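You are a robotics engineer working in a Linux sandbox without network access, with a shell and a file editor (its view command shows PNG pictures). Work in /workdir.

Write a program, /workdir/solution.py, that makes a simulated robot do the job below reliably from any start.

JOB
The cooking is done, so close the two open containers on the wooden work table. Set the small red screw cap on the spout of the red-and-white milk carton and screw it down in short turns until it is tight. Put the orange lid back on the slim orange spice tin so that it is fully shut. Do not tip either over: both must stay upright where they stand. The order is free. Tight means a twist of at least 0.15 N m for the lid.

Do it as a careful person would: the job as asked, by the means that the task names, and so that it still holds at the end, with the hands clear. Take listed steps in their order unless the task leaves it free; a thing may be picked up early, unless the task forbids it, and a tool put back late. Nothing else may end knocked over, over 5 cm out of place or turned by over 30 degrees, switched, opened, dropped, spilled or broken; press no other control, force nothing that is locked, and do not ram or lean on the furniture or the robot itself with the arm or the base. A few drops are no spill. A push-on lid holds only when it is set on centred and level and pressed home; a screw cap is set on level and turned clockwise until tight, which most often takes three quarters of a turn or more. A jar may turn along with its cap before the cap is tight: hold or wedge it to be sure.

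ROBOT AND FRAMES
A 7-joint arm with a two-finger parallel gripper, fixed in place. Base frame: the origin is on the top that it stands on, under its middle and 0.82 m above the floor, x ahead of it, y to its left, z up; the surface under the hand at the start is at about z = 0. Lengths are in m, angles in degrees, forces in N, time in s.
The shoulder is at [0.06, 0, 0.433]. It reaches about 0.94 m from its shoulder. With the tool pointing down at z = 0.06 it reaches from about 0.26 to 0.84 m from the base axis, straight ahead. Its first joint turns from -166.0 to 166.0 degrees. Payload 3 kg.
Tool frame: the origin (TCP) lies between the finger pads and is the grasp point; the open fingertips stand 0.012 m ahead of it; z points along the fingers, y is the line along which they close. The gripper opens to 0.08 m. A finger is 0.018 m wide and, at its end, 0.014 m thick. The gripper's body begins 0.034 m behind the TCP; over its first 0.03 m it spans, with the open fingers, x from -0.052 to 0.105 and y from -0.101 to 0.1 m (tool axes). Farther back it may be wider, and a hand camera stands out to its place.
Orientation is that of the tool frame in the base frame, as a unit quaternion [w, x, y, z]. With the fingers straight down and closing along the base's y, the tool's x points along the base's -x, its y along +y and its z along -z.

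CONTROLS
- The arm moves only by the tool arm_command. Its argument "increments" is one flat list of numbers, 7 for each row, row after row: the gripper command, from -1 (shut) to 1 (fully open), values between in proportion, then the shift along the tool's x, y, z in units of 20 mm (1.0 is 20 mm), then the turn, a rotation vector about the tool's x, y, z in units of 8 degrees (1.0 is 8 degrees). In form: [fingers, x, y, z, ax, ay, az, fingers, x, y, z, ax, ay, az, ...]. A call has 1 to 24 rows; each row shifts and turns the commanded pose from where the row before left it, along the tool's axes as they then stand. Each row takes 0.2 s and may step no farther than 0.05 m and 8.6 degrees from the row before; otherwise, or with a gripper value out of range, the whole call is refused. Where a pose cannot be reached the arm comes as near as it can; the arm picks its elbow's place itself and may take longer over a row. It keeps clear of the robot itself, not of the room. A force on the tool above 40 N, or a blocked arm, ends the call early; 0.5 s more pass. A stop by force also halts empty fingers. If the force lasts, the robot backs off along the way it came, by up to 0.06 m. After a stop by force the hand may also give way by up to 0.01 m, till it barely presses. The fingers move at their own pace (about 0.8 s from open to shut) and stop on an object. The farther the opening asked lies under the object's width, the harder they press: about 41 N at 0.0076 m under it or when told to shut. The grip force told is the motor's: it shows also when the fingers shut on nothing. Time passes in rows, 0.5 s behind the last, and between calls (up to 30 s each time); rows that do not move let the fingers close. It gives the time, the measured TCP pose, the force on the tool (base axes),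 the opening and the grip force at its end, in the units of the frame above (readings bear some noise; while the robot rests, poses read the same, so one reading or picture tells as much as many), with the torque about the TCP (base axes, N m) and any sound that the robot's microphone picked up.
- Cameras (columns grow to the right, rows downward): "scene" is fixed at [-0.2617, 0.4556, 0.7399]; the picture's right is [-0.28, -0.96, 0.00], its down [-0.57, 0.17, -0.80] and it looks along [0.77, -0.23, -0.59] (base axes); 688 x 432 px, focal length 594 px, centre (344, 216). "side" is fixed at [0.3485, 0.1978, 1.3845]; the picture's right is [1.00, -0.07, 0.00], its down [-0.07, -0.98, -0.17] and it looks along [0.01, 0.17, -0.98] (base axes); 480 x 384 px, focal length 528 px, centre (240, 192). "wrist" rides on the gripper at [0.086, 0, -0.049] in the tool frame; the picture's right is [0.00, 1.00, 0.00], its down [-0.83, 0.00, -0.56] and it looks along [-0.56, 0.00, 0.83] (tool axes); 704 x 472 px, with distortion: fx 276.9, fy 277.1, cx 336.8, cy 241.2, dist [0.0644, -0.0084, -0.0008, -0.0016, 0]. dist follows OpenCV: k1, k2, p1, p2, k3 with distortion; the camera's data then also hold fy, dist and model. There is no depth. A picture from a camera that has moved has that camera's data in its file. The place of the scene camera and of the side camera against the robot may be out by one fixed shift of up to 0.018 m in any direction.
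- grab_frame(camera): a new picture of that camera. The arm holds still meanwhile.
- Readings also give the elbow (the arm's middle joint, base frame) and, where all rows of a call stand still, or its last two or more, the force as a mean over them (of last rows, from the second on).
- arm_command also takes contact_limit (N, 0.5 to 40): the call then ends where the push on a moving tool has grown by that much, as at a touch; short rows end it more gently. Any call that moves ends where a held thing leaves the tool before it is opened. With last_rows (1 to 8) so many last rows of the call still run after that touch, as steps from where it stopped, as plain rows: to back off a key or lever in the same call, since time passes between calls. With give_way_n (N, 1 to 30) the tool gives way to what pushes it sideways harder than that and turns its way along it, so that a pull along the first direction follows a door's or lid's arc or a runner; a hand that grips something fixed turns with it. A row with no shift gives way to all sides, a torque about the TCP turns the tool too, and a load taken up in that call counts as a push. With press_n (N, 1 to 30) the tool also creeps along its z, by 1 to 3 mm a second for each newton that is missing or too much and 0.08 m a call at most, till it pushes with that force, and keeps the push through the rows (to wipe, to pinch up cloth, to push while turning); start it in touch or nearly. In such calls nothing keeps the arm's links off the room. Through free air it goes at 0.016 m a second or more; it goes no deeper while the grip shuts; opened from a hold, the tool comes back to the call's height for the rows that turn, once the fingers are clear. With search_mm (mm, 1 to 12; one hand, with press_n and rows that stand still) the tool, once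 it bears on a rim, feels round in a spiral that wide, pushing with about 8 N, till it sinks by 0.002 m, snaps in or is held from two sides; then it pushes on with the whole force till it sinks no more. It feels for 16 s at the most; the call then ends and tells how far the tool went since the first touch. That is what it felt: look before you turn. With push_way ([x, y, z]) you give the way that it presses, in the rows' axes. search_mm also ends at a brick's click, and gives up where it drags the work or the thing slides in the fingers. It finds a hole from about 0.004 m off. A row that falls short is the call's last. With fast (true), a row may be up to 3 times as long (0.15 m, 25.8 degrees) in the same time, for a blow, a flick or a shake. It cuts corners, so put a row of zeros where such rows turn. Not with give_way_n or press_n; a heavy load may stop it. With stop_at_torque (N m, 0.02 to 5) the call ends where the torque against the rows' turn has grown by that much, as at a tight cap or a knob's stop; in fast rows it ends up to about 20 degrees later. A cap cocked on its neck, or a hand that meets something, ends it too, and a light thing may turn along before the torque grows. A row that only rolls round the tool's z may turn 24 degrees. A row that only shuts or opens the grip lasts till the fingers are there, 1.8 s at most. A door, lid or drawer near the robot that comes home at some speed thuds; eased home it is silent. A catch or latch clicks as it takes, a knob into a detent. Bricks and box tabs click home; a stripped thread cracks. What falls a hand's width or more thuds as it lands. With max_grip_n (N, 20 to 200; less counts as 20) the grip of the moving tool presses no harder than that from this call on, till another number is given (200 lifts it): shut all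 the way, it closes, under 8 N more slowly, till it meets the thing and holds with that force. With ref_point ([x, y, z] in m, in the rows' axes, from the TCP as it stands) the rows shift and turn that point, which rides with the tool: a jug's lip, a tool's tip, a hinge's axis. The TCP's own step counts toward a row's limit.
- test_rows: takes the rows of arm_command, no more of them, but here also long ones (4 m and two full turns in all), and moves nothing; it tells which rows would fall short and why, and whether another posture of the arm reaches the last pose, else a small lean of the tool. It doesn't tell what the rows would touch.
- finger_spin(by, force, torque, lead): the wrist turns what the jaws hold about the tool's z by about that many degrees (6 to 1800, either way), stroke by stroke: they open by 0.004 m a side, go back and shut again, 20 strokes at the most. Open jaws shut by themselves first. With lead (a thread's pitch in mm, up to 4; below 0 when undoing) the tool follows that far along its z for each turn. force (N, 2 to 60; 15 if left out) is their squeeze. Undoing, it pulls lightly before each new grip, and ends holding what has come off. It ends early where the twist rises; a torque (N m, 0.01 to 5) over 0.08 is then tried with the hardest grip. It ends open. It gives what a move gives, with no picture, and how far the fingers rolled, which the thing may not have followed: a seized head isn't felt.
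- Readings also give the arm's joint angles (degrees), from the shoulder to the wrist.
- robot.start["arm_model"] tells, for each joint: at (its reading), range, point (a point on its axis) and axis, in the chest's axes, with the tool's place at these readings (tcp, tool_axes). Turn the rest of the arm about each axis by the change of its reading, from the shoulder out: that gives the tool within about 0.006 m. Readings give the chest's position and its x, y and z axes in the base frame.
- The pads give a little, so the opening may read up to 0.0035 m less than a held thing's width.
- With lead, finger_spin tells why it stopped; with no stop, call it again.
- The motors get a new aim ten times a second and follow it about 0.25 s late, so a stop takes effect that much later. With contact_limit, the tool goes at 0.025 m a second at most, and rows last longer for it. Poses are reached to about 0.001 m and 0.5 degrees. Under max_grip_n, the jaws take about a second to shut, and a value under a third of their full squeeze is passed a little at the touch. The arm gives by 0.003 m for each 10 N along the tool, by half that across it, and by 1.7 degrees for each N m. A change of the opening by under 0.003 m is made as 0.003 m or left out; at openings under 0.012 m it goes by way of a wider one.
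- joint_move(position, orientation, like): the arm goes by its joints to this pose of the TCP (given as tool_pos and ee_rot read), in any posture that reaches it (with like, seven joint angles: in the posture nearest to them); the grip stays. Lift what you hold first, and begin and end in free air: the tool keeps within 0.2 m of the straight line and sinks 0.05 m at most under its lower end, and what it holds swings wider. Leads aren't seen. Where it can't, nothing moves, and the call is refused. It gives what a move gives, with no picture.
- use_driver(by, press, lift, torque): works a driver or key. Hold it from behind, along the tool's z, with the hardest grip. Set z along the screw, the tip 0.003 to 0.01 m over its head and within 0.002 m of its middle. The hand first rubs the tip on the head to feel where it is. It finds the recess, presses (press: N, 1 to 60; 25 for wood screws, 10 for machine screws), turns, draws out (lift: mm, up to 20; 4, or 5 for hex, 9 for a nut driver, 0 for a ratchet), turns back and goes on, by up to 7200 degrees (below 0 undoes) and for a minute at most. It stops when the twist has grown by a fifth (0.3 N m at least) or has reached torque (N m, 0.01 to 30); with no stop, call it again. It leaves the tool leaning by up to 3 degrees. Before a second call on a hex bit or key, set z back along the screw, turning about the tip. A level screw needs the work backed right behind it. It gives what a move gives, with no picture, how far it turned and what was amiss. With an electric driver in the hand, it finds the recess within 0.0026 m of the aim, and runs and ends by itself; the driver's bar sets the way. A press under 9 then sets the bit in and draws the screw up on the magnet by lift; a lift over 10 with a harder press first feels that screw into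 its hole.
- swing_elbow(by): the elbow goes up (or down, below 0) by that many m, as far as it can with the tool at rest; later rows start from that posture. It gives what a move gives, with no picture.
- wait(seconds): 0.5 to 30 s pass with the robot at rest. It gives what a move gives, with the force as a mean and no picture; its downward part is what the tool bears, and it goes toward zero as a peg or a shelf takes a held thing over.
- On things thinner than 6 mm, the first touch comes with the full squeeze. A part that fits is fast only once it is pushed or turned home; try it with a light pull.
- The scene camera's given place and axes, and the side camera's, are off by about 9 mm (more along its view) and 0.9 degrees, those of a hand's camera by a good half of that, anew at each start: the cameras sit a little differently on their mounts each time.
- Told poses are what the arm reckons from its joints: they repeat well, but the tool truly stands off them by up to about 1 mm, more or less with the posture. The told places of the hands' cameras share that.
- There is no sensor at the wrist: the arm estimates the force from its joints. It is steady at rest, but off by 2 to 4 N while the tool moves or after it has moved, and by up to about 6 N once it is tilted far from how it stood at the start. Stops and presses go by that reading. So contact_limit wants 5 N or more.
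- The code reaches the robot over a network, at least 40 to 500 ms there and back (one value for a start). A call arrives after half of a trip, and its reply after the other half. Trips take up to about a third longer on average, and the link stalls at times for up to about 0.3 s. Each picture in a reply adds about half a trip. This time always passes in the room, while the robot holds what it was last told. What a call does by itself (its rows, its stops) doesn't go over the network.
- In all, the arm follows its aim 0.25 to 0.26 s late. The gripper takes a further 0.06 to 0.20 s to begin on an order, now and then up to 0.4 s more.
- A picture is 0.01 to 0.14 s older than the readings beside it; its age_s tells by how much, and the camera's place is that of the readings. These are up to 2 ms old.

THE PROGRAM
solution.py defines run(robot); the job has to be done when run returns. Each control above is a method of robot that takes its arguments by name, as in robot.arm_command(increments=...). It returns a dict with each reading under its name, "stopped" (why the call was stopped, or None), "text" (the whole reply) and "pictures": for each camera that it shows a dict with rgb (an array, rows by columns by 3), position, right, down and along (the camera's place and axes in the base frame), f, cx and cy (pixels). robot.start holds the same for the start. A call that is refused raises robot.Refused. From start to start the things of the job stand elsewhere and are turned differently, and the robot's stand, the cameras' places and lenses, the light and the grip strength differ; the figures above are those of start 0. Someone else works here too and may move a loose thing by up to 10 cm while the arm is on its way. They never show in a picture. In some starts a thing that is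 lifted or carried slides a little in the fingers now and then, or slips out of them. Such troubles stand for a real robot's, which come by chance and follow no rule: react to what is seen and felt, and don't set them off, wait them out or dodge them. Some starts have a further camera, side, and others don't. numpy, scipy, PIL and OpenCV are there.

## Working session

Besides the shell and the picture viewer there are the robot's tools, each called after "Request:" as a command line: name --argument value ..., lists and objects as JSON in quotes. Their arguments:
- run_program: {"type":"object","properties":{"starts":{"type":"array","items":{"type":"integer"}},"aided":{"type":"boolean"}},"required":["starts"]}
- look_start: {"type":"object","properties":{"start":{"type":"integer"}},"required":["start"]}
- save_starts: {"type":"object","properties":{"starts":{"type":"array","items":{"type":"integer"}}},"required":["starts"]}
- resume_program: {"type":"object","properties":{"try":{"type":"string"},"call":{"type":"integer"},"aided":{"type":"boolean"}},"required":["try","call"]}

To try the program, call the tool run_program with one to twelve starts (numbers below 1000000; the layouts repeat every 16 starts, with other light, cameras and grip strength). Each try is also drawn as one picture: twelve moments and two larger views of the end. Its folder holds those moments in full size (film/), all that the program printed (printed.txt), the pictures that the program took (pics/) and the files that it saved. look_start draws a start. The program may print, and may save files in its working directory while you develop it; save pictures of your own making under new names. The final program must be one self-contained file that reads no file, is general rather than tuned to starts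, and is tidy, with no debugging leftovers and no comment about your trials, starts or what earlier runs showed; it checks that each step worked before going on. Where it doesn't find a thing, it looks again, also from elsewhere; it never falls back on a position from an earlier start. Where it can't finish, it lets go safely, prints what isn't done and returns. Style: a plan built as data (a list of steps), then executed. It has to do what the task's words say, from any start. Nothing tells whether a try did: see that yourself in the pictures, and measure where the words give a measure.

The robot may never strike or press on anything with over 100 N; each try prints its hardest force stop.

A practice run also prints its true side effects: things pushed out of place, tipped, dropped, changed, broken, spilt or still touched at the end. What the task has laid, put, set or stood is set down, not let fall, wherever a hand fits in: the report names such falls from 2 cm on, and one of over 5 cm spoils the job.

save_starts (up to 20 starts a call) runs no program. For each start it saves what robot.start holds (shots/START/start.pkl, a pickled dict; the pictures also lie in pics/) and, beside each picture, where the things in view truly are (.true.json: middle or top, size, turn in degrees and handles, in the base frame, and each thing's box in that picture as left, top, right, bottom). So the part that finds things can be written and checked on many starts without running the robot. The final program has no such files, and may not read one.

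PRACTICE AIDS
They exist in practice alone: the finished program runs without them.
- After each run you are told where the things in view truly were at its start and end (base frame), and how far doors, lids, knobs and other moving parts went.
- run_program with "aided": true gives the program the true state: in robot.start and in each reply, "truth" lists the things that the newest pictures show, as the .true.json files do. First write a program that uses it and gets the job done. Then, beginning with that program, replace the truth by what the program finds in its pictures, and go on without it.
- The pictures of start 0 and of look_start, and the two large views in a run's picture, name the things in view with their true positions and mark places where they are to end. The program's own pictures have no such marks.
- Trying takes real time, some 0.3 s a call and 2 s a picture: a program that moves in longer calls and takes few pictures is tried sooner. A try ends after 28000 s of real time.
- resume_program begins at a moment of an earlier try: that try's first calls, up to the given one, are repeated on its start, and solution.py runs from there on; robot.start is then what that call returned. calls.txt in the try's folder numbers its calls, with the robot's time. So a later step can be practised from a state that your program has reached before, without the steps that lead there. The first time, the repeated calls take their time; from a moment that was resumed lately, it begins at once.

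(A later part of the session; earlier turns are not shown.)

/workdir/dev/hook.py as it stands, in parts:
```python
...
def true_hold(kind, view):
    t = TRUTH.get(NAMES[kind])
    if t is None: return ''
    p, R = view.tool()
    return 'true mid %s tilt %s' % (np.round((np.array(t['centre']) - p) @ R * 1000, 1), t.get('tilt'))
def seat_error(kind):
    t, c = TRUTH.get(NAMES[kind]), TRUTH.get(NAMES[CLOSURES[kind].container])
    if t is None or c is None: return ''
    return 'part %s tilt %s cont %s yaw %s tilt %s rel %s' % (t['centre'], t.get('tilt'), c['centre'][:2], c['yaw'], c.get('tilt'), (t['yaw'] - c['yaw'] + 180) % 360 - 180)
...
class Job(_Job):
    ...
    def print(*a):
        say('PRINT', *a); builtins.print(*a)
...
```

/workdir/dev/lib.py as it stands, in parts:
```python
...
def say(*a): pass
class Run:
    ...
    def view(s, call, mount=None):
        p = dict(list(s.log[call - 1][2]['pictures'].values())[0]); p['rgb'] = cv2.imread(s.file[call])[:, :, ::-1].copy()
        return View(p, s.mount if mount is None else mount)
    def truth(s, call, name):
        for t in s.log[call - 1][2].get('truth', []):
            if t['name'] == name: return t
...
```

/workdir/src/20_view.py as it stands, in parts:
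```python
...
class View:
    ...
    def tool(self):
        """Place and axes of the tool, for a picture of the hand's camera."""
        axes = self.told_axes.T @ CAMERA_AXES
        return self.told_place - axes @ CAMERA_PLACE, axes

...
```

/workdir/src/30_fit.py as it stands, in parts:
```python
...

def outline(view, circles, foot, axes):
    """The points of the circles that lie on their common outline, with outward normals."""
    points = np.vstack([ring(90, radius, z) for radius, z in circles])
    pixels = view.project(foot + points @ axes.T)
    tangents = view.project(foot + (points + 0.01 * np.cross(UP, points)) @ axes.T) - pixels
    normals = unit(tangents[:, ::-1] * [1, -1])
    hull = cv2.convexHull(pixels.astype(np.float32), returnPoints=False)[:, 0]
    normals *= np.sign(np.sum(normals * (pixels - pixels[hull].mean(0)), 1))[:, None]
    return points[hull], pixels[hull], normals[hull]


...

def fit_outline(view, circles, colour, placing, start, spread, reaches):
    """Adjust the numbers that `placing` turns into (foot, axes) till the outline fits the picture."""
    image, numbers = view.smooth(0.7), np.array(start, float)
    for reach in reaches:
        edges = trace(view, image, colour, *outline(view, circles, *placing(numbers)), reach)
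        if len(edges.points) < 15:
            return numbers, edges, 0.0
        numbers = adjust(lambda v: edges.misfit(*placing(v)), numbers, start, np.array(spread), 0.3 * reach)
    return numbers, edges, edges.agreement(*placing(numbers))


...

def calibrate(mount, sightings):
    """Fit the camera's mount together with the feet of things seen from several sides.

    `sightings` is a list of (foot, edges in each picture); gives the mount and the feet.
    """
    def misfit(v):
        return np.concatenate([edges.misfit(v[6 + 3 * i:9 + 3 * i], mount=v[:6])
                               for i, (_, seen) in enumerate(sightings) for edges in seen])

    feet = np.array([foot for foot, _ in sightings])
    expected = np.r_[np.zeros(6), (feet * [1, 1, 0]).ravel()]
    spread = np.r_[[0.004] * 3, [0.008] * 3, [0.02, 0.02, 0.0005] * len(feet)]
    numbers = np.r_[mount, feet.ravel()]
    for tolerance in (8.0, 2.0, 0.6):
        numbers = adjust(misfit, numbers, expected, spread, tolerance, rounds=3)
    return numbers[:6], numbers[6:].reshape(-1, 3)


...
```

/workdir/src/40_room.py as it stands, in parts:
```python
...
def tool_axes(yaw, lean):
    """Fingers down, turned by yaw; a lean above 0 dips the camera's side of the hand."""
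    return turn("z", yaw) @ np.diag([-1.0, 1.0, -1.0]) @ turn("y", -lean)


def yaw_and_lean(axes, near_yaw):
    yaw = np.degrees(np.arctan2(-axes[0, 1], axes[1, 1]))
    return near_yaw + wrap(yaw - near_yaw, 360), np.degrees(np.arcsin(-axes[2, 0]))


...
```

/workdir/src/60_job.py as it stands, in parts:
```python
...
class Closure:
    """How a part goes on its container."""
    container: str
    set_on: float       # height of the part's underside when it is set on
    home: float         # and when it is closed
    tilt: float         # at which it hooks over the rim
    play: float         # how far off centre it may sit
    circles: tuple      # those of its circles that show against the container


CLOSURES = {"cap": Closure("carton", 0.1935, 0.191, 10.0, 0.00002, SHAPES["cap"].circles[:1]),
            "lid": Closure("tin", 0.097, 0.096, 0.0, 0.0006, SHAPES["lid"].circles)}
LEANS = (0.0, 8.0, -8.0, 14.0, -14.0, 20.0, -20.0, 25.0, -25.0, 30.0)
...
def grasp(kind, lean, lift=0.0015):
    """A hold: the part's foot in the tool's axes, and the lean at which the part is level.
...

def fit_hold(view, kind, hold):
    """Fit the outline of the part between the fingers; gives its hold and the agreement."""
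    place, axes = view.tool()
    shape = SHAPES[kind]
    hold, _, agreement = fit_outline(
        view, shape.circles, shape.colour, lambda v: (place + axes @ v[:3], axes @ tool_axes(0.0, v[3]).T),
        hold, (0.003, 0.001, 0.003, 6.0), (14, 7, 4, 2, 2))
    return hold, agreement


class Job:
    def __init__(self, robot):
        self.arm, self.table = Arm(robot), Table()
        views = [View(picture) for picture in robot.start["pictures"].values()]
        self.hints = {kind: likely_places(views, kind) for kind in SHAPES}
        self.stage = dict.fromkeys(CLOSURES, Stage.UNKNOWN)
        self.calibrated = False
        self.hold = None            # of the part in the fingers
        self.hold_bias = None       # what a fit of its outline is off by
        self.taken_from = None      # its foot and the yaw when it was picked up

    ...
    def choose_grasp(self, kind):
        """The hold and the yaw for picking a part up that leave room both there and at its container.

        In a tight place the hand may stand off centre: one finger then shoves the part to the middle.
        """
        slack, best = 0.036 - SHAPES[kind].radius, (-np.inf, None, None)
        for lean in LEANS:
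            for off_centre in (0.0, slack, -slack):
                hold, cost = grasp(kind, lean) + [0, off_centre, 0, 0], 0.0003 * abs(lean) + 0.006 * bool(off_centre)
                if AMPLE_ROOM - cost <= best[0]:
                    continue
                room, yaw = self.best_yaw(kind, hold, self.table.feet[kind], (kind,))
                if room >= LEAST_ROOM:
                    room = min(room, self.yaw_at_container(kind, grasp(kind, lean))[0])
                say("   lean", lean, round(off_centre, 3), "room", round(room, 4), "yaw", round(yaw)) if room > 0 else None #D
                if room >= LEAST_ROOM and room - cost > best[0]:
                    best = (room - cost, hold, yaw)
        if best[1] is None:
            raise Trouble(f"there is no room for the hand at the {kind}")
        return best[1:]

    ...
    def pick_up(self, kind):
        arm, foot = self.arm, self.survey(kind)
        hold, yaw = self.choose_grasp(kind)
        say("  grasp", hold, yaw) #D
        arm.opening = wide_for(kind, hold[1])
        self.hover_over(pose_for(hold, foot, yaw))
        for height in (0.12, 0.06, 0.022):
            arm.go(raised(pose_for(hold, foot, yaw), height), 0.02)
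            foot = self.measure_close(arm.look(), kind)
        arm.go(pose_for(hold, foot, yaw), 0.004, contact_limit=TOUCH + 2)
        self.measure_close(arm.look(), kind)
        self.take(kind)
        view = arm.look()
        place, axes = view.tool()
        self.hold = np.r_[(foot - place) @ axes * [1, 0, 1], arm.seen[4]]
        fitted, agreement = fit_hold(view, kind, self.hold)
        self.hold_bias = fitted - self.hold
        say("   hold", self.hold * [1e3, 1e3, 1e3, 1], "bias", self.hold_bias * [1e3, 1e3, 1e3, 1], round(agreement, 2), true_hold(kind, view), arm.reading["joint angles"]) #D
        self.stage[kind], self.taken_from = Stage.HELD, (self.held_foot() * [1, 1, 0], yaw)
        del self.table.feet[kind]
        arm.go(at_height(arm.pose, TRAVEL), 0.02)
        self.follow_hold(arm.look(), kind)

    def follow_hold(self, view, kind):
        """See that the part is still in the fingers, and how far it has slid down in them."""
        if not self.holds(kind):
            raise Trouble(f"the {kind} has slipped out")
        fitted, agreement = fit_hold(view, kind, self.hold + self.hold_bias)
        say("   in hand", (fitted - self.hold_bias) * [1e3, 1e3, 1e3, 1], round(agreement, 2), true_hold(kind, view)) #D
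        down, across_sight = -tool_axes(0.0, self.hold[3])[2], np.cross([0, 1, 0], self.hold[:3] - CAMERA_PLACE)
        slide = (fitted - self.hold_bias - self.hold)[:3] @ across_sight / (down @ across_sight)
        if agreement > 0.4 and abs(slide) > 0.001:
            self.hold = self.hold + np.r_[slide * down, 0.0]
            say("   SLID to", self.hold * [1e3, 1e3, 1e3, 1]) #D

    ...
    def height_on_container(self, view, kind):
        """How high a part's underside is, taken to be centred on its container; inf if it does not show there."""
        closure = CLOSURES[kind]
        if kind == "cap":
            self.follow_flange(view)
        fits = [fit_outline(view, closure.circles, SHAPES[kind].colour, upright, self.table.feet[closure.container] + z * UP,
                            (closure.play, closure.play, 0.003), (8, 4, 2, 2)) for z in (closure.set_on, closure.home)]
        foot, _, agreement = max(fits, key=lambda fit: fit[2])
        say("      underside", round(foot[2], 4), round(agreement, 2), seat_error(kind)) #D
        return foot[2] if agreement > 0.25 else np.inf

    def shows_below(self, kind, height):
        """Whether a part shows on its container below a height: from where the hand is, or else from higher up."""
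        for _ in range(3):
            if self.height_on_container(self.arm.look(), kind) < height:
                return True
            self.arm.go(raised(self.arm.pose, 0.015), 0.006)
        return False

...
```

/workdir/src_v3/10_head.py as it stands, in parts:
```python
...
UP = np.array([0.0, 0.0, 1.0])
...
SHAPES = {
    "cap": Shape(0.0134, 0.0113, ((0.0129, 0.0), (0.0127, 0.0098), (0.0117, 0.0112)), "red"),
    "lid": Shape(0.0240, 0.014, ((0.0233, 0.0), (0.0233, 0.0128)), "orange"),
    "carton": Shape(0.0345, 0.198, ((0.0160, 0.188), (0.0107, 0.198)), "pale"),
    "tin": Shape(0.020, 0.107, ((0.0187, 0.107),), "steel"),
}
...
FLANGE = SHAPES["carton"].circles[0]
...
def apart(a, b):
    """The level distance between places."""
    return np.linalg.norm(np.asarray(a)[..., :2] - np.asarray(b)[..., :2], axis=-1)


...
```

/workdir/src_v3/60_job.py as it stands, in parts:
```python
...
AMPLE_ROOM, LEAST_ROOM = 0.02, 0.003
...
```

View /workdir/v/a.png

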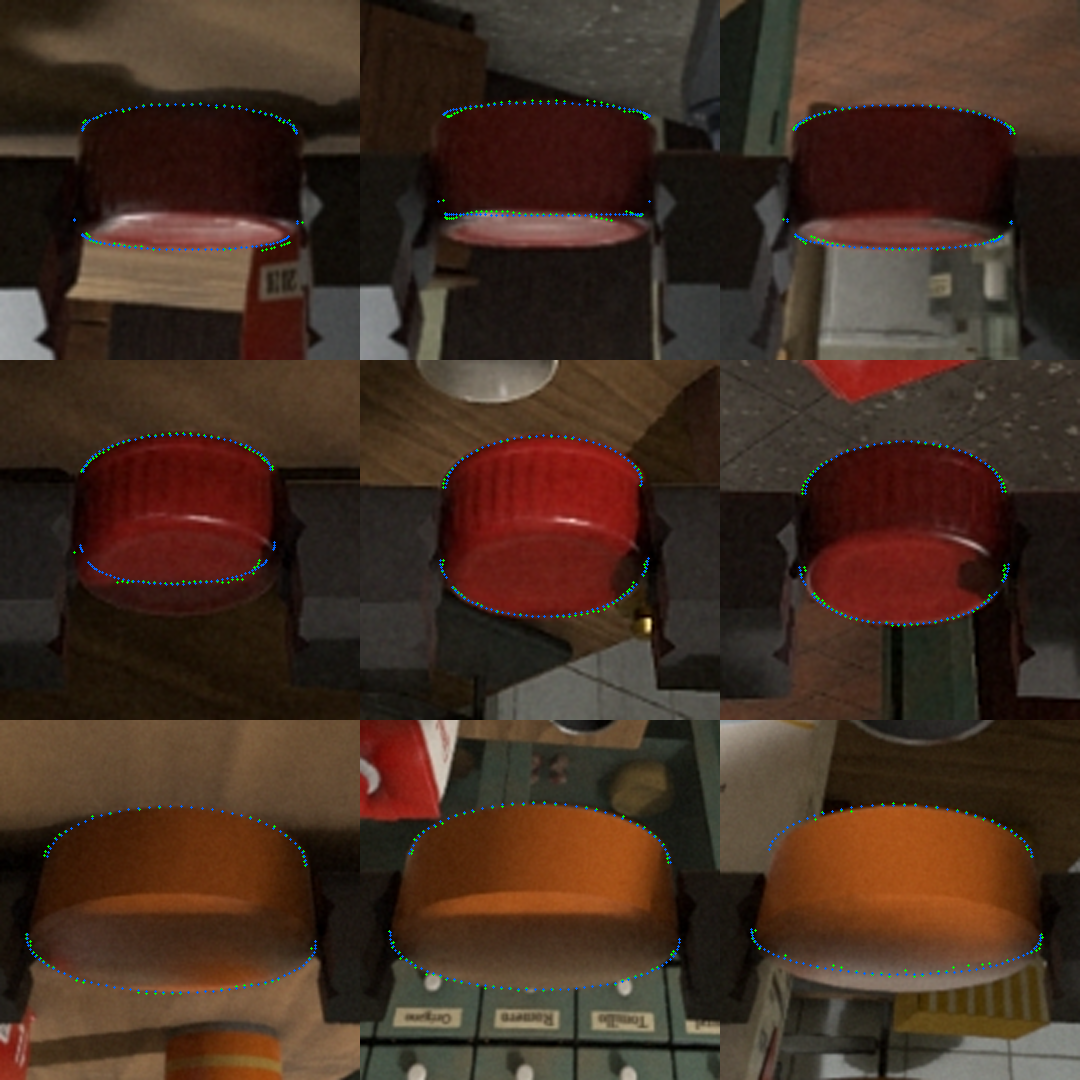

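```bash
cd /workdir && python - <<'E'
def sub(f,a,b):
    s=open(f).read(); assert s.count(a)==1,(f,a,s.count(a)); open(f,'w').write(s.replace(a,b))
f='src/30_fit.py'
sub(f,'''def outline(view, circles, foot, axes):
    """The points of the circles that lie on their common outline, with outward normals."""''','''def outline(view, circles, foot, axes, lower_edge=False):
    """The points of the circles (or of the lowest alone) that lie on their common outline, with outward normals."""''')
sub(f,'''    return points[hull], pixels[hull], normals[hull]''','''    chosen = hull[points[hull, 2] == circles[0][1]] if lower_edge else hull
    return points[chosen], pixels[chosen], normals[chosen]''')
sub(f,"def fit_outline(view, circles, colour, placing, start, spread, reaches):","def fit_outline(view, circles, colour, placing, start, spread, reaches, lower_edge=False):")
sub(f,"*outline(view, circles, *placing(numbers)), reach)","*outline(view, circles, *placing(numbers), lower_edge), reach)")
sub(f,'''def calibrate(mount, sightings):''','''def measure_height(view, kind, foot, axes, guesses, play=0.00002, lower_edge=True):
    """How far above this foot a part shows, sought from several guesses; gives that and the agreement."""
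    shape = SHAPES[kind]
    fits = [fit_outline(view, shape.circles, shape.colour, lambda v: (foot + axes @ v, axes), guess * UP,
                        (play, play, 0.003), (6, 3, 2, 2), lower_edge) for guess in guesses]
    shift, _, agreement = max(fits, key=lambda fit: fit[2])
    return shift[2], agreement


def calibrate(mount, sightings):''')
f='src/60_job.py'
a=open(f).read(); i=a.index('def fit_hold('); j=a.index('class Job:')
a=a[:i]+'''def rise_in_fingers(view, kind, hold, guesses):
    """How far above this hold the part between the fingers shows; gives that and the agreement."""
    place, axes = view.tool()
    return measure_height(view, kind, place + axes @ hold[:3], axes @ tool_axes(0.0, hold[3]).T, guesses)


'''+a[j:]
open(f,'w').write(a)
sub(f,"self.hold_bias = None       # what a fit of its outline is off by","self.hold_bias = 0.0        # what a measure of its height there is off by")
sub(f,'''        fitted, agreement = fit_hold(view, kind, self.hold)
        self.hold_bias = fitted - self.hold
        say("   hold", self.hold * [1e3, 1e3, 1e3, 1], "bias", self.hold_bias * [1e3, 1e3, 1e3, 1], round(agreement, 2), true_hold(kind, view), arm.reading["joint angles"]) #D
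''','''        rise, agreement = rise_in_fingers(view, kind, self.hold, [0.0])
        self.hold_bias = rise if agreement > 0.5 else 0.0
        say("   hold", self.hold * [1e3, 1e3, 1e3, 1], "bias", round(rise * 1e3, 2), round(agreement, 2), true_hold(kind, view), arm.reading["joint angles"]) #D
''')
a=open(f).read(); i=a.index('        fitted, agreement = fit_hold(view, kind, self.hold + self.hold_bias)'); j=a.index('            say("   SLID to"')
a=a[:i]+'''        rise, agreement = rise_in_fingers(view, kind, self.hold, [0.003, 0.0, -0.003, -0.006])
        say("   in hand", round((rise - self.hold_bias) * 1e3, 2), round(agreement, 2), true_hold(kind, view)) #D
        if agreement > 0.5 and abs(rise - self.hold_bias) > 0.0005:
            self.hold = self.hold + np.r_[(rise - self.hold_bias) * tool_axes(0.0, self.hold[3])[2], 0.0]
'''+a[j:]
i=a.index('        fits = [fit_outline(view, closure.circles'); j=a.index('    def shows_below')
a=a[:i]+'''        height, agreement = measure_height(view, kind, self.table.feet[closure.container], np.eye(3),
                                           (closure.set_on, closure.home), closure.play, closure.edge_shows)
        say("      underside", round(height, 4), round(agreement, 2), seat_error(kind)) #D
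        return height if agreement > 0.25 else np.inf

'''+a[j:]
open(f,'w').write(a)
sub(f,"    circles: tuple      # those of its circles that show against the container","    edge_shows: bool    # whether its lower edge stands out against the container")
sub(f,'''0.00002, SHAPES["cap"].circles[:1]),''','0.00002, True),')
sub(f,'''0.0006, SHAPES["lid"].circles)}''','0.0006, False)}')
sub(f,'''        slack, best = 0.036 - SHAPES[kind].radius, (-np.inf, None, None)''','''        slack, best = 0.036 - SHAPES[kind].radius, (0.0, None, None)''')
sub(f,'''                hold, cost = grasp(kind, lean) + [0, off_centre, 0, 0], 0.0003 * abs(lean) + 0.006 * bool(off_centre)
                if AMPLE_ROOM - cost <= best[0]:''','''                hold = grasp(kind, lean) + [0, off_centre, 0, 0]
                merit = (1 - 0.012 * abs(lean)) * (0.7 if off_centre else 1.0)
                if merit * AMPLE_ROOM <= best[0]:''')
sub(f,'''                if room >= LEAST_ROOM and room - cost > best[0]:
                    best = (room - cost, hold, yaw)''','''                if room >= LEAST_ROOM and merit * room > best[0]:
                    best = (merit * room, hold, yaw)''')
E
cat > dev/t_hold.py <<'E'
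import sys; sys.path.insert(0,'/workdir/dev')
from lib import *
U=[];N=[]
for d in sorted(glob.glob('/workdir/runs/02[03]*')+['/workdir/runs/016_start5','/workdir/runs/016_start6']):
    r=Run(d); out=[]
    for c in r.file:
        v=r.view(c); place,axes=v.tool()
        w=[l[2] for l in r.log[:c] if 'gripper_width' in l[2]]; w=w[-1]['gripper_width'] if w else 0.08
        for kind,n in (('cap','lid'),('lid','cinnamon tin lid')):
            t=r.truth(c,n)
            if not t: continue
            rel=(np.array(t['centre'])-place)@axes; z=t['centre'][2]
            if np.linalg.norm(rel)<0.02 and abs(w-2*SHAPES[kind].radius)<0.003 and (z<0.01 or z>SHAPES[CLOSURES[kind].container].height+0.03) and t['tilt']<3:
                h=np.r_[(np.array(t['centre'])-SHAPES[kind].height/2*UP-place)@axes,yaw_and_lean(axes,0)[1]]
                h[:3]+=0.004*tool_axes(0,h[3])[2]*(z>0.01)
                ri,a=rise_in_fingers(v,kind,h,[0.003,0,-0.003,-0.006] if z>0.01 else [0.0]); out.append('%s%d L%d %.1f/%.2f'%(kind[0],c,round(h[3]),ri*1000+4*(z>0.01),a))
        ca,cap=r.truth(c,'milk carton'),r.truth(c,'lid')
        if ca and cap and ca['tilt']<1 and apart(place,ca['centre'])<0.02 and place[2]<0.26 and (w>0.035 or c%4==0 or cap['centre'][2]>0.2):
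            f=np.r_[ca['centre'][:2],0]; p=fit_outline(v,(FLANGE,),'pale',upright,f,(0.002,0.002,0.0001),(10,5,3,2))[0]*[1,1,0]
            hgt,a=measure_height(v,'cap',p,np.eye(3),(0.1935,0.191))
            (U if 0.19<cap['centre'][2]<0.2005 and cap['tilt']<3 else N).append((hgt*1000-(cap['centre'][2]-0.0055)*1000,a,hgt,cap['centre'][2],cap['tilt']))
    print(d[-11:],' '.join(out[:14]))
U=np.array(U);N=np.array(N)
print('seated',len(U),np.percentile(U[:,0],[0,5,50,95,100]),np.percentile(U[:,1],[0,1,5,50]))
print('not seated',len(N)); print(N[(N[:,1]>0.25)&(N[:,2]<0.196)][:,1:])
E
python dev/t_hold.py
```

```text
/016_start5 c43 L-8 -1.8/0.93 c45 L-8 -1.1/0.74 c49 L-10 -0.9/0.74 c50 L-10 -0.9/0.74 c52 L-10 -0.9/0.76 c54 L-10 0.5/0.73 c55 L-10 0.6/0.68 c58 L-8 -0.5/0.81 c60 L-8 -0.6/0.43 c71 L-8 -1.8/0.42 c82 L-8 -1.1/0.57 c93 L-8 -0.1/0.40 c100 L-8 -1.0/0.45 c107 L-8 -0.2/0.38
/016_start6 c65 L25 -0.4/0.83 c67 L25 -0.0/0.71 l284 L0 1.0/0.54 l286 L0 0.5/0.62 l299 L0 0.3/0.85 l300 L0 0.2/0.87 l311 L0 1.4/0.79
/020_start0 c46 L25 -0.5/0.84 c48 L25 -0.7/0.95 c50 L25 -0.6/1.00 c52 L25 -0.2/0.86 l240 L20 -0.1/0.79 l242 L20 -1.2/0.62 l244 L20 0.1/0.74 l246 L20 -0.8/0.87
020_start14 c37 L0 -2.1/0.69 c39 L0 -0.9/0.81 c42 L0 -1.0/0.30 c43 L0 -1.1/0.28 c45 L0 -1.1/0.62 l222 L14 -0.6/0.56 l224 L14 -0.9/0.74 l226 L14 0.5/0.41 l228 L14 0.2/0.62 l239 L14 0.5/0.56 l250 L14 0.5/0.56 l261 L14 0.5/0.54 l274 L14 0.7/0.54 l289 L14 0.0/0.41
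/020_start4 c39 L-8 -0.5/0.71 c41 L-8 -1.0/0.50 c43 L-8 -0.2/0.76 c45 L-8 -0.0/0.51 l200 L0 -0.1/0.67 l202 L0 -0.4/0.46 l204 L0 0.4/0.90 l206 L0 0.4/0.49
/020_start5 c37 L8 -1.2/0.49 c39 L8 -0.5/0.49 c41 L8 -0.2/0.77 c43 L8 -0.1/0.70
023_start14 c37 L0 -1.3/0.55 c39 L0 -0.3/0.40 c42 L0 -1.0/0.50 c43 L0 -0.4/0.79 c45 L0 -0.8/0.57 l262 L14 0.2/0.72 l264 L14 -0.2/0.72 l266 L14 0.9/0.38 l268 L14 -0.2/0.56
023_start15 c46 L25 -0.2/0.44 c48 L25 -0.6/0.47 c50 L25 -0.2/0.72 c52 L25 -0.1/0.86 l224 L0 -1.2/0.74 l226 L0 -1.0/0.92 l228 L0 -0.7/0.87 l230 L0 -0.6/0.84
/023_start5 c37 L8 -1.0/0.58 c39 L8 -0.6/0.95 c41 L8 -0.8/0.74 c43 L8 0.3/0.91 l235 L0 0.2/0.59 l237 L0 -0.5/0.82 l239 L0 0.1/0.85 l241 L0 0.7/0.72
/023_start7 c37 L-25 -1.5/0.62 c39 L-25 -2.1/0.72 c41 L-25 -0.0/0.41 c43 L-25 -1.1/0.62 l219 L0 0.1/0.66 l221 L0 -0.2/0.89 l223 L0 0.6/0.76 l225 L0 0.0/0.46
seated 230 [-1.4299 -0.8586 -0.4958  1.5169  2.3572] [0.1905 0.4831 0.6774 0.8571]
not seated 80
[[ 0.5238  0.1919  0.006   0.    ]
 [ 0.3333  0.1908  0.006   0.    ]
 [ 0.4286  0.1931  0.241   0.    ]
 [ 0.3571  0.1932  0.242   0.    ]
 [ 0.4762  0.1931  0.241   0.    ]
 [ 0.7381  0.1958  0.204   0.    ]
 [ 0.7381  0.1959  0.204   0.    ]
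 [ 0.4762  0.193   0.241   0.    ]
 [ 0.5714  0.1931  0.241   0.    ]
 [ 0.7381  0.1955  0.204   0.    ]
 [ 0.7143  0.1955  0.204   0.    ]
 [ 0.4524  0.1928  0.242   0.    ]
 [ 0.5     0.1933  0.241   0.    ]
 [ 0.381   0.193   0.241   0.    ]
 [ 0.5238  0.1933  0.241   0.    ]
 [ 0.3721  0.1908  0.24    5.    ]
 [ 0.3571  0.1919  0.006   0.    ]
 [ 0.3721  0.1914  0.006   0.    ]
 [ 0.3488  0.1904  0.243   0.    ]
 [ 0.2791  0.1899  0.209  10.    ]
 [ 0.3023  0.1899  0.209  10.    ]
 [ 0.6279  0.195   0.201   0.    ]
 [ 0.3095  0.192   0.006   0.    ]
 [ 0.3953  0.191   0.006   0.    ]
 [ 0.381   0.1923  0.243   0.    ]
 [ 0.3415  0.1921  0.209  10.    ]
 [ 0.381   0.1931  0.244   0.    ]
 [ 0.5     0.192   0.006   0.    ]
 [ 0.2857  0.1913  0.006   0.    ]
 [ 0.3953  0.1919  0.238   1.    ]
 [ 0.3095  0.192   0.006   0.    ]
 [ 0.3333  0.1913  0.006   0.    ]
 [ 0.4524  0.1921  0.244   0.    ]
 [ 0.2857  0.1922  0.006   0.    ]
 [ 0.4524  0.191   0.006   0.    ]
 [ 0.3721  0.1909  0.245   0.    ]
 [ 0.5     0.192   0.006   0.    ]
 [ 0.3095  0.1918  0.006   0.    ]
 [ 0.4524  0.1917  0.241   0.    ]
 [ 0.381   0.1918  0.006   0.    ]
 [ 0.3488  0.1913  0.006   0.    ]
 [ 0.775   0.1958  0.202   0.    ]]
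```

```bash
cd /workdir && cat build.sh && wc -l src/*.py && cat src/10_head.py src/20_view.py
```

```text
#!/bin/bash
# build.sh dev | final
cd /workdir
if [ "$1" = final ]; then cat src/*.py | grep -v '#D$' > solution.py; else cat src/*.py dev/hook.py $2 > solution.py; fi
python -c "import ast;ast.parse(open('solution.py').read())" && wc -l solution.py
   74 src/10_head.py
  146 src/20_view.py
  174 src/30_fit.py
  145 src/40_room.py
  143 src/50_arm.py
  534 src/60_job.py
 1216 total
"""Close the milk carton with its screw cap and the spice tin with its push-on lid.

The parts are found by colour and size, then measured by fitting their outlines in
pictures of the hand's camera, whose mount is calibrated along the way. Grasps are
chosen for their room against the carton, the tin and a stereo map of the clutter.
Lengths are in m, angles in degrees, forces in N. A pose is (x, y, z, yaw, lean).
"""
from dataclasses import dataclass, field
from enum import IntEnum
from typing import Callable

import cv2
import numpy as np
from scipy.spatial import cKDTree
from scipy.spatial.transform import Rotation

UP = np.array([0.0, 0.0, 1.0])


@dataclass(frozen=True)
class Shape:
    """A part that is round about the vertical, or whose mouth is."""
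    radius: float
    height: float
    circles: tuple      # (radius, height) of the circles that make up its outline
    colour: str


SHAPES = {
    "cap": Shape(0.0134, 0.0113, ((0.0129, 0.0), (0.0127, 0.0098), (0.0117, 0.0112)), "red"),
    "lid": Shape(0.0240, 0.014, ((0.0233, 0.0), (0.0233, 0.0128)), "orange"),
    "carton": Shape(0.0345, 0.198, ((0.0160, 0.188), (0.0107, 0.198)), "pale"),
    "tin": Shape(0.020, 0.107, ((0.0187, 0.107),), "steel"),
}
CARTON_TOP = 0.185          # height of the carton's red top at its edges
FLANGE = SHAPES["carton"].circles[0]


class Trouble(Exception):
    """A step did not work; the text says why, and `back_to` the stage to take the work up from."""

    def __init__(self, text, back_to=None):
        super().__init__(text)
        self.back_to = back_to


def ramp(x, zero, one):
    return np.clip((x - zero) / (one - zero), 0.0, 1.0)


def turn(axis, degrees):
    return Rotation.from_euler(axis, degrees, degrees=True).as_matrix()


def ring(count, radius=1.0, z=0.0):
    angle = np.arange(count) * 2 * np.pi / count
    return np.c_[radius * np.cos(angle), radius * np.sin(angle), np.full(count, z)]


def unit(v):
    return v / np.maximum(np.linalg.norm(v, axis=-1, keepdims=True), 1e-12)


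def apart(a, b):
    """The level distance between places."""
    return np.linalg.norm(np.asarray(a)[..., :2] - np.asarray(b)[..., :2], axis=-1)


def azimuth(place):
    return np.degrees(np.arctan2(place[1], place[0]))


def wrap(angle, period):
    return (angle + period / 2) % period - period / 2


# ---------------------------------------------------------------- pictures

CAMERA_PLACE = np.array([0.086, 0.0, -0.049])       # the hand's camera in the tool frame
CAMERA_AXES = np.array([[0.0, 1.0, 0.0], [-0.8269, 0.0, -0.5623], [-0.5623, 0.0, 0.8269]])


class View:
    """A picture with its camera. `mount` is the camera's shift and turn off its told place."""

    def __init__(self, picture, mount=None):
        self.rgb = np.asarray(picture["rgb"])
        self.told_place = np.asarray(picture["position"], float)
        u, _, vt = np.linalg.svd([picture["right"], picture["down"], picture["along"]])
        self.told_axes = u @ vt
        self.focal = np.array([picture["f"], picture.get("fy", picture["f"])], float)
        self.centre = np.array([picture["cx"], picture["cy"]], float)
        self.dist = np.asarray(picture.get("dist", np.zeros(5)), float)
        self.matrix = np.array([[self.focal[0], 0, self.centre[0]], [0, self.focal[1], self.centre[1]], [0, 0, 1]])
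        self.mount = np.zeros(6) if mount is None else mount

    def tool(self):
        """Place and axes of the tool, for a picture of the hand's camera."""
        axes = self.told_axes.T @ CAMERA_AXES
        return self.told_place - axes @ CAMERA_PLACE, axes

    def camera(self, mount=None):
        mount = self.mount if mount is None else mount
        axes = Rotation.from_rotvec(mount[3:]).as_matrix() @ self.told_axes
        return self.told_place + self.told_axes.T @ mount[:3], axes

    def project(self, points, mount=None):
        place, axes = self.camera(mount)
        q = (points - place) @ axes.T
        depth = np.maximum(q[..., 2], 1e-3)
        x, y = np.clip(q[..., 0] / depth, -2, 2), np.clip(q[..., 1] / depth, -2, 2)
        k1, k2, p1, p2, k3 = self.dist
        rr = x * x + y * y
        radial = 1 + rr * (k1 + rr * (k2 + rr * k3))
        bent = np.stack([x * radial + 2 * p1 * x * y + p2 * (rr + 2 * x * x),
                         y * radial + 2 * p2 * x * y + p1 * (rr + 2 * y * y)], -1)
        return bent * self.focal + self.centre

    def rays(self, pixels):
        flat = cv2.undistortPoints(np.asarray(pixels, float).reshape(-1, 1, 2), self.matrix, self.dist)[:, 0]
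        return np.c_[flat, np.ones(len(flat))] @ self.camera()[1]

    def on_level(self, pixels, z):
        """Where the pixels' rays meet the level z; far away for rays that do not go down."""
        place, rays = self.camera()[0], self.rays(pixels)
        return place + rays * ((z - place[2]) / np.minimum(rays[:, 2], -1e-3))[:, None]

    def inside(self, pixels, margin=2):
        limit = np.array(self.rgb.shape[1::-1]) - 1 - margin
        return np.all((pixels >= margin) & (pixels <= limit), axis=-1)

    def smooth(self, sigma):
        return cv2.GaussianBlur(self.rgb.astype(np.float32), (0, 0), sigma)


def sample(image, pixels):
    """Values of an image at an (n, m, 2) array of pixel places."""
    pixels = pixels.astype(np.float32)
    return np.concatenate([cv2.remap(image, pixels[i:i + 30000], None, cv2.INTER_LINEAR)
                           for i in range(0, len(pixels), 30000)])


def colour_maps(view):
    """Each pixel's colour, by green and blue as parts of red, which stay the same in light and shade."""
    rgb = view.smooth(0.8)
    green, blue = ((rgb[..., channel] + 3) / (rgb[..., 0] + 3) for channel in (1, 2))
    pale = ramp(blue, 0.55, 0.70) * ramp(green, 0.65, 0.80)
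    return {"red": ramp(green, 0.50, 0.38) * ramp(green - blue, 0.24, 0.16),
            "orange": ramp(green, 0.67, 0.59) * ramp(green - blue, 0.12, 0.20) * ramp(blue, 0.42, 0.32),
            "pale": pale, "steel": np.maximum(pale, ramp(rgb[..., 0], 32.0, 20.0))}


def likeness(view, maps, kind, feet):
    """How much the picture looks, from 0 to 1, as if such a thing stood at each of these feet."""
    shape = SHAPES[kind]
    sight = unit(feet + shape.height / 2 * UP - view.camera()[0])
    across = unit(np.cross(sight, UP))

    def share(colour, offsets):
        return sample(maps[colour], view.project(feet[:, None] + offsets)).mean(1)

    if kind == "carton":
        top = share("red", np.r_[ring(12, 0.024, CARTON_TOP), ring(12, 0.030, CARTON_TOP)])
        spout = ramp(share("pale", ring(12, 0.013, 0.190)), 0.0, 0.8)
        return top * spout * (1 - share("red", ring(16, 0.060, CARTON_TOP)))
    if kind == "tin":
        def strips(sides):
            return np.stack([shape.radius * (s * across + np.sqrt(max(0, 1 - s * s)) * np.cross(across, UP)) + z * UP
                             for s in sides for z in np.linspace(0.01, 0.08, 6)], 1)
        body = ramp(share("orange", strips((-0.75, -0.4, 0.0, 0.4, 0.75))), 0.0, 0.7)
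        mouth = share("steel", np.r_[ring(8, 0.015, shape.height), ring(4, 0.006, shape.height)])
        return body * mouth * (1 - share("orange", strips((-1.45, 1.45))))
    steep = np.abs(sight[:, 2:])
    upward = np.cross(across, sight) * (shape.radius * steep + shape.height / 2 * np.sqrt(1 - steep ** 2))

    def oval(disc):
        return (disc[None, :, :1] * (shape.radius * across)[:, None] + disc[None, :, 1:2] * upward[:, None]
                + shape.height / 2 * UP)
    body = share(shape.colour, oval(np.r_[ring(12, 0.8), ring(6, 0.45)]))
    return body * (1 - share(shape.colour, oval(ring(16, 1.35)))) ** 2


def spot(view, kind, near=None, within=0.15, count=3):
    """The likeliest places of a thing in reach, as (likeness, foot), best first."""
    shape, maps = SHAPES[kind], colour_maps(view)
    seeds = cv2.blur(maps[shape.colour], (5, 5)) > 0.25
    if kind in ("carton", "tin"):
        seeds &= cv2.dilate(maps["red" if kind == "carton" else "orange"], np.ones((61, 61))) > 0.8
    rows, columns = np.nonzero(seeds[::2, ::2])
    if not len(rows):
        return []
    level = {"carton": 0.190, "tin": shape.height}.get(kind, shape.height / 2)
    feet = view.on_level(2 * np.c_[columns, rows], level) * [1, 1, 0]
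    feet = feet[(feet[:, 0] > 0.0) & (np.abs(apart(feet, [0.06, 0]) - 0.53) < 0.35)]
    if near is not None:
        feet = feet[apart(feet, near) < within]
    if not len(feet):
        return []
    scores, found = likeness(view, maps, kind, feet), []
    while len(found) < count and scores.max() > 0.15:
        best = scores.argmax()
        close = apart(feet, feet[best]) < 0.04
        found.append((float(scores[best]), feet[close & (scores > 0.95 * scores[best])].mean(0)))
        scores[close] = 0
    return found


def likely_places(views, kind):
    """Places where the pictures show such a thing, first those that several of them agree on."""
    found = [spot(view, kind) for view in views]

    def support(sighting):
        return sighting[0] + sum(max([score for score, foot in each if apart(foot, sighting[1]) < 0.06], default=0.0)
                                 for each in found)

    places = []
    for score, foot in sorted(sum(found, []), key=support, reverse=True):
        if score > 0.25 and all(apart(foot, place) > 0.08 for place in places):
            places.append(foot)
    return places[:3]
```

```bash
cd /workdir && cat src/30_fit.py
```

```text
# ---------------------------------------------------------------- measuring

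WARMTH = np.array([1.0, -1.35, 0.0])    # above 0 for red and orange, 0 for wood and shadow, below 0 for white


@dataclass
class Edges:
    """Points of a part's outline (in its own axes), and where a picture shows them."""
    view: View
    points: np.ndarray
    pixels: np.ndarray
    normals: np.ndarray
    sought: int

    def misfit(self, foot, axes=np.eye(3), mount=None):
        """How far outside of the seen edge each point lies, in pixels."""
        shown = self.view.project(foot + self.points @ axes.T, mount)
        return np.sum((shown - self.pixels) * self.normals, 1)

    def agreement(self, foot, axes=np.eye(3), tolerance=0.8):
        return np.sum(np.abs(self.misfit(foot, axes)) < tolerance) / self.sought


def outline(view, circles, foot, axes, lower_edge=False):
    """The points of the circles (or of the lowest alone) that lie on their common outline, with outward normals."""
    points = np.vstack([ring(90, radius, z) for radius, z in circles])
    pixels = view.project(foot + points @ axes.T)
    tangents = view.project(foot + (points + 0.01 * np.cross(UP, points)) @ axes.T) - pixels
    normals = unit(tangents[:, ::-1] * [1, -1])
    hull = cv2.convexHull(pixels.astype(np.float32), returnPoints=False)[:, 0]
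    normals *= np.sign(np.sum(normals * (pixels - pixels[hull].mean(0)), 1))[:, None]
    chosen = hull[points[hull, 2] == circles[0][1]] if lower_edge else hull
    return points[chosen], pixels[chosen], normals[chosen]


def trace(view, image, colour, points, pixels, normals, reach):
    """Seek, along each normal, the border of a patch of this colour (for steel: a bright line)."""
    steps = np.arange(-reach - 3.0, reach + 3.01, 0.25)
    profile = sample(image, pixels[:, None] + steps[None, :, None] * normals[:, None])

    def shifted(by):
        return profile[:, 12 + by:len(steps) - 12 + by]

    if colour == "steel":
        middle, sides = shifted(0)[..., 2], np.stack([shifted(-10)[..., 2], shifted(10)[..., 2]])
        strength = (middle - sides.mean(0)) * ramp(middle - sides.max(0), 0.0, 4.0) / 4
    else:
        strength = (shifted(-3) - shifted(3)) @ WARMTH * (-1 if colour == "pale" else 1)
    best = np.clip(strength.argmax(1), 1, strength.shape[1] - 2)
    before, peak, after = (strength[np.arange(len(best)), best + k] for k in (-1, 0, 1))
    found = (peak > 2.5) & (peak >= np.maximum(before, after)) & view.inside(pixels, reach + 3)
    offset = steps[12 + best] + 0.125 * (after - before) / np.maximum(2 * peak - before - after, 1e-6)
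    return Edges(view, points[found], (pixels + offset[:, None] * normals)[found], normals[found], len(points))


def adjust(misfit, start, expected, spread, tolerance, rounds=5):
    """Robust least squares on misfits in pixels, with each number held near what is expected."""
    numbers = np.array(start, float)
    for _ in range(rounds):
        now = misfit(numbers)
        slopes = np.stack([(misfit(numbers + 0.01 * step) - now) / 0.01 for step in np.diag(spread)], 1)
        weighted = slopes.T / (1 + (now / tolerance) ** 2)
        pull = weighted @ now + (numbers - expected) / spread
        numbers = numbers - spread * np.linalg.solve(weighted @ slopes + np.eye(len(numbers)), pull)
    return numbers


def fit_outline(view, circles, colour, placing, start, spread, reaches, lower_edge=False):
    """Adjust the numbers that `placing` turns into (foot, axes) till the outline fits the picture."""
    image, numbers = view.smooth(0.7), np.array(start, float)
    for reach in reaches:
        edges = trace(view, image, colour, *outline(view, circles, *placing(numbers), lower_edge), reach)
        if len(edges.points) < 15:
            return numbers, edges, 0.0
        numbers = adjust(lambda v: edges.misfit(*placing(v)), numbers, start, np.array(spread), 0.3 * reach)
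    return numbers, edges, edges.agreement(*placing(numbers))


def upright(foot):
    return foot, np.eye(3)


def measure(view, kind, foot, height_spread=0.0001):
    """Fit a thing that stands near this foot; gives its foot, its edges and the share of them that agree."""
    shape = SHAPES[kind]
    return fit_outline(view, shape.circles, shape.colour, upright, foot * [1, 1, 0], (0.01, 0.01, height_spread),
                       (8, 5, 3, 2, 2))


def measure_height(view, kind, foot, axes, guesses, play=0.00002, lower_edge=True):
    """How far above this foot a part shows, sought from several guesses; gives that and the agreement."""
    shape = SHAPES[kind]
    fits = [fit_outline(view, shape.circles, shape.colour, lambda v: (foot + axes @ v, axes), guess * UP,
                        (play, play, 0.003), (6, 3, 2, 2), lower_edge) for guess in guesses]
    shift, _, agreement = max(fits, key=lambda fit: fit[2])
    return shift[2], agreement


def calibrate(mount, sightings):
    """Fit the camera's mount together with the feet of things seen from several sides.

    `sightings` is a list of (foot, edges in each picture); gives the mount and the feet.
    """
    def misfit(v):
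        return np.concatenate([edges.misfit(v[6 + 3 * i:9 + 3 * i], mount=v[:6])
                               for i, (_, seen) in enumerate(sightings) for edges in seen])

    feet = np.array([foot for foot, _ in sightings])
    expected = np.r_[np.zeros(6), (feet * [1, 1, 0]).ravel()]
    spread = np.r_[[0.004] * 3, [0.008] * 3, [0.02, 0.02, 0.0005] * len(feet)]
    numbers = np.r_[mount, feet.ravel()]
    for tolerance in (8.0, 2.0, 0.6):
        numbers = adjust(misfit, numbers, expected, spread, tolerance, rounds=3)
    return numbers[:6], numbers[6:].reshape(-1, 3)


def carton_heading(view, foot, near=None):
    """Fit the square of the carton's red top; gives its turn (of four alike) and the agreement."""
    half = SHAPES["carton"].radius
    quarters = [turn("z", 90 * i) for i in range(4)]

    def around(points):
        return np.vstack([np.asarray(points) @ q.T for q in quarters])

    if near is None:
        red, headings = colour_maps(view)["red"], np.arange(0.0, 90.0, 2.0)
        corners = around([(half - a, half - b, CARTON_TOP) for a, b in ((0.003, 0.003), (0.003, 0.01), (0.01, 0.003))])
        beyond = around([(half + 0.004, y, CARTON_TOP) for y in np.linspace(-0.025, 0.025, 5)])
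        shares = [sample(red, view.project(np.array([foot + p @ turn("z", h).T for h in headings]))).mean(1)
                  for p in (corners, beyond)]
        near = headings[np.argmax(shares[0] - shares[1])]
    points = around([(half, y, CARTON_TOP) for y in np.linspace(-0.031, 0.031, 24)])
    along = around([(0.0, 0.001, 0.0)] * 24)
    image, start = view.smooth(0.7), np.r_[foot, near]
    numbers = start
    for reach in (10, 5, 3):
        axes = turn("z", numbers[3])
        pixels = view.project(numbers[:3] + points @ axes.T)
        normals = unit((view.project(numbers[:3] + (points + along) @ axes.T) - pixels)[:, ::-1] * [1, -1])
        normals *= np.sign(np.sum(normals * (pixels - pixels.mean(0)), 1))[:, None]
        edges = trace(view, image, "red", points, pixels, normals, reach)
        numbers = adjust(lambda v: edges.misfit(v[:3], turn("z", v[3])), numbers, start,
                         np.array([0.001, 0.001, 0.0005, 10.0]), 0.4 * reach)
    return numbers[3], edges.agreement(numbers[:3], turn("z", numbers[3]), 1.5)


def relief(views):
    """Points that stand above the table, from pictures taken side by side (plane-sweep stereo)."""
    first, images = views[0], [view.smooth(0.8) for view in views]
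    height, width = first.rgb.shape[:2]
    grid = np.stack(np.meshgrid(np.arange(0, width, 2), np.arange(0, height, 2)), -1)
    own, place, rays = images[0][::2, ::2], first.camera()[0], first.rays(grid.reshape(-1, 2))
    rays = (rays / -np.minimum(rays[:, 2:], -0.05)).reshape(*own.shape)
    drops = 1 / np.linspace(1 / (place[2] + 0.02), 1 / (place[2] - 0.21), 80)
    costs = np.empty((len(drops), *own.shape[:2]), np.float32)
    for i, drop in enumerate(drops):
        points = (place + drop * rays).astype(np.float32)
        differences = [np.abs(sample(image, view.project(points)) - own).sum(2)
                       for view, image in zip(views[1:], images[1:])]
        costs[i] = cv2.blur(np.mean(differences, 0), (5, 5))
    best, least = costs.argmin(0), costs.min(0)
    rival = np.where(np.abs(np.arange(len(drops))[:, None, None] - best) > 3, costs, np.inf).min(0)
    points = place + drops[best][..., None] * rays
    sure = (rival > 1.5 * least + 2.0) & (points[..., 2] > 0.018) & (best < len(drops) - 1)
    return condensed(points[sure])


def condensed(points):
    """Drop lone points and draw the others toward their neighbours, as stereo matching widens all edges."""
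    distances, neighbours = cKDTree(points).query(points, 60, distance_upper_bound=0.01)
    counts = np.isfinite(distances).sum(1)
    return (np.r_[points, np.zeros((1, 3))][neighbours].sum(1) / counts[:, None])[counts >= 16]
```

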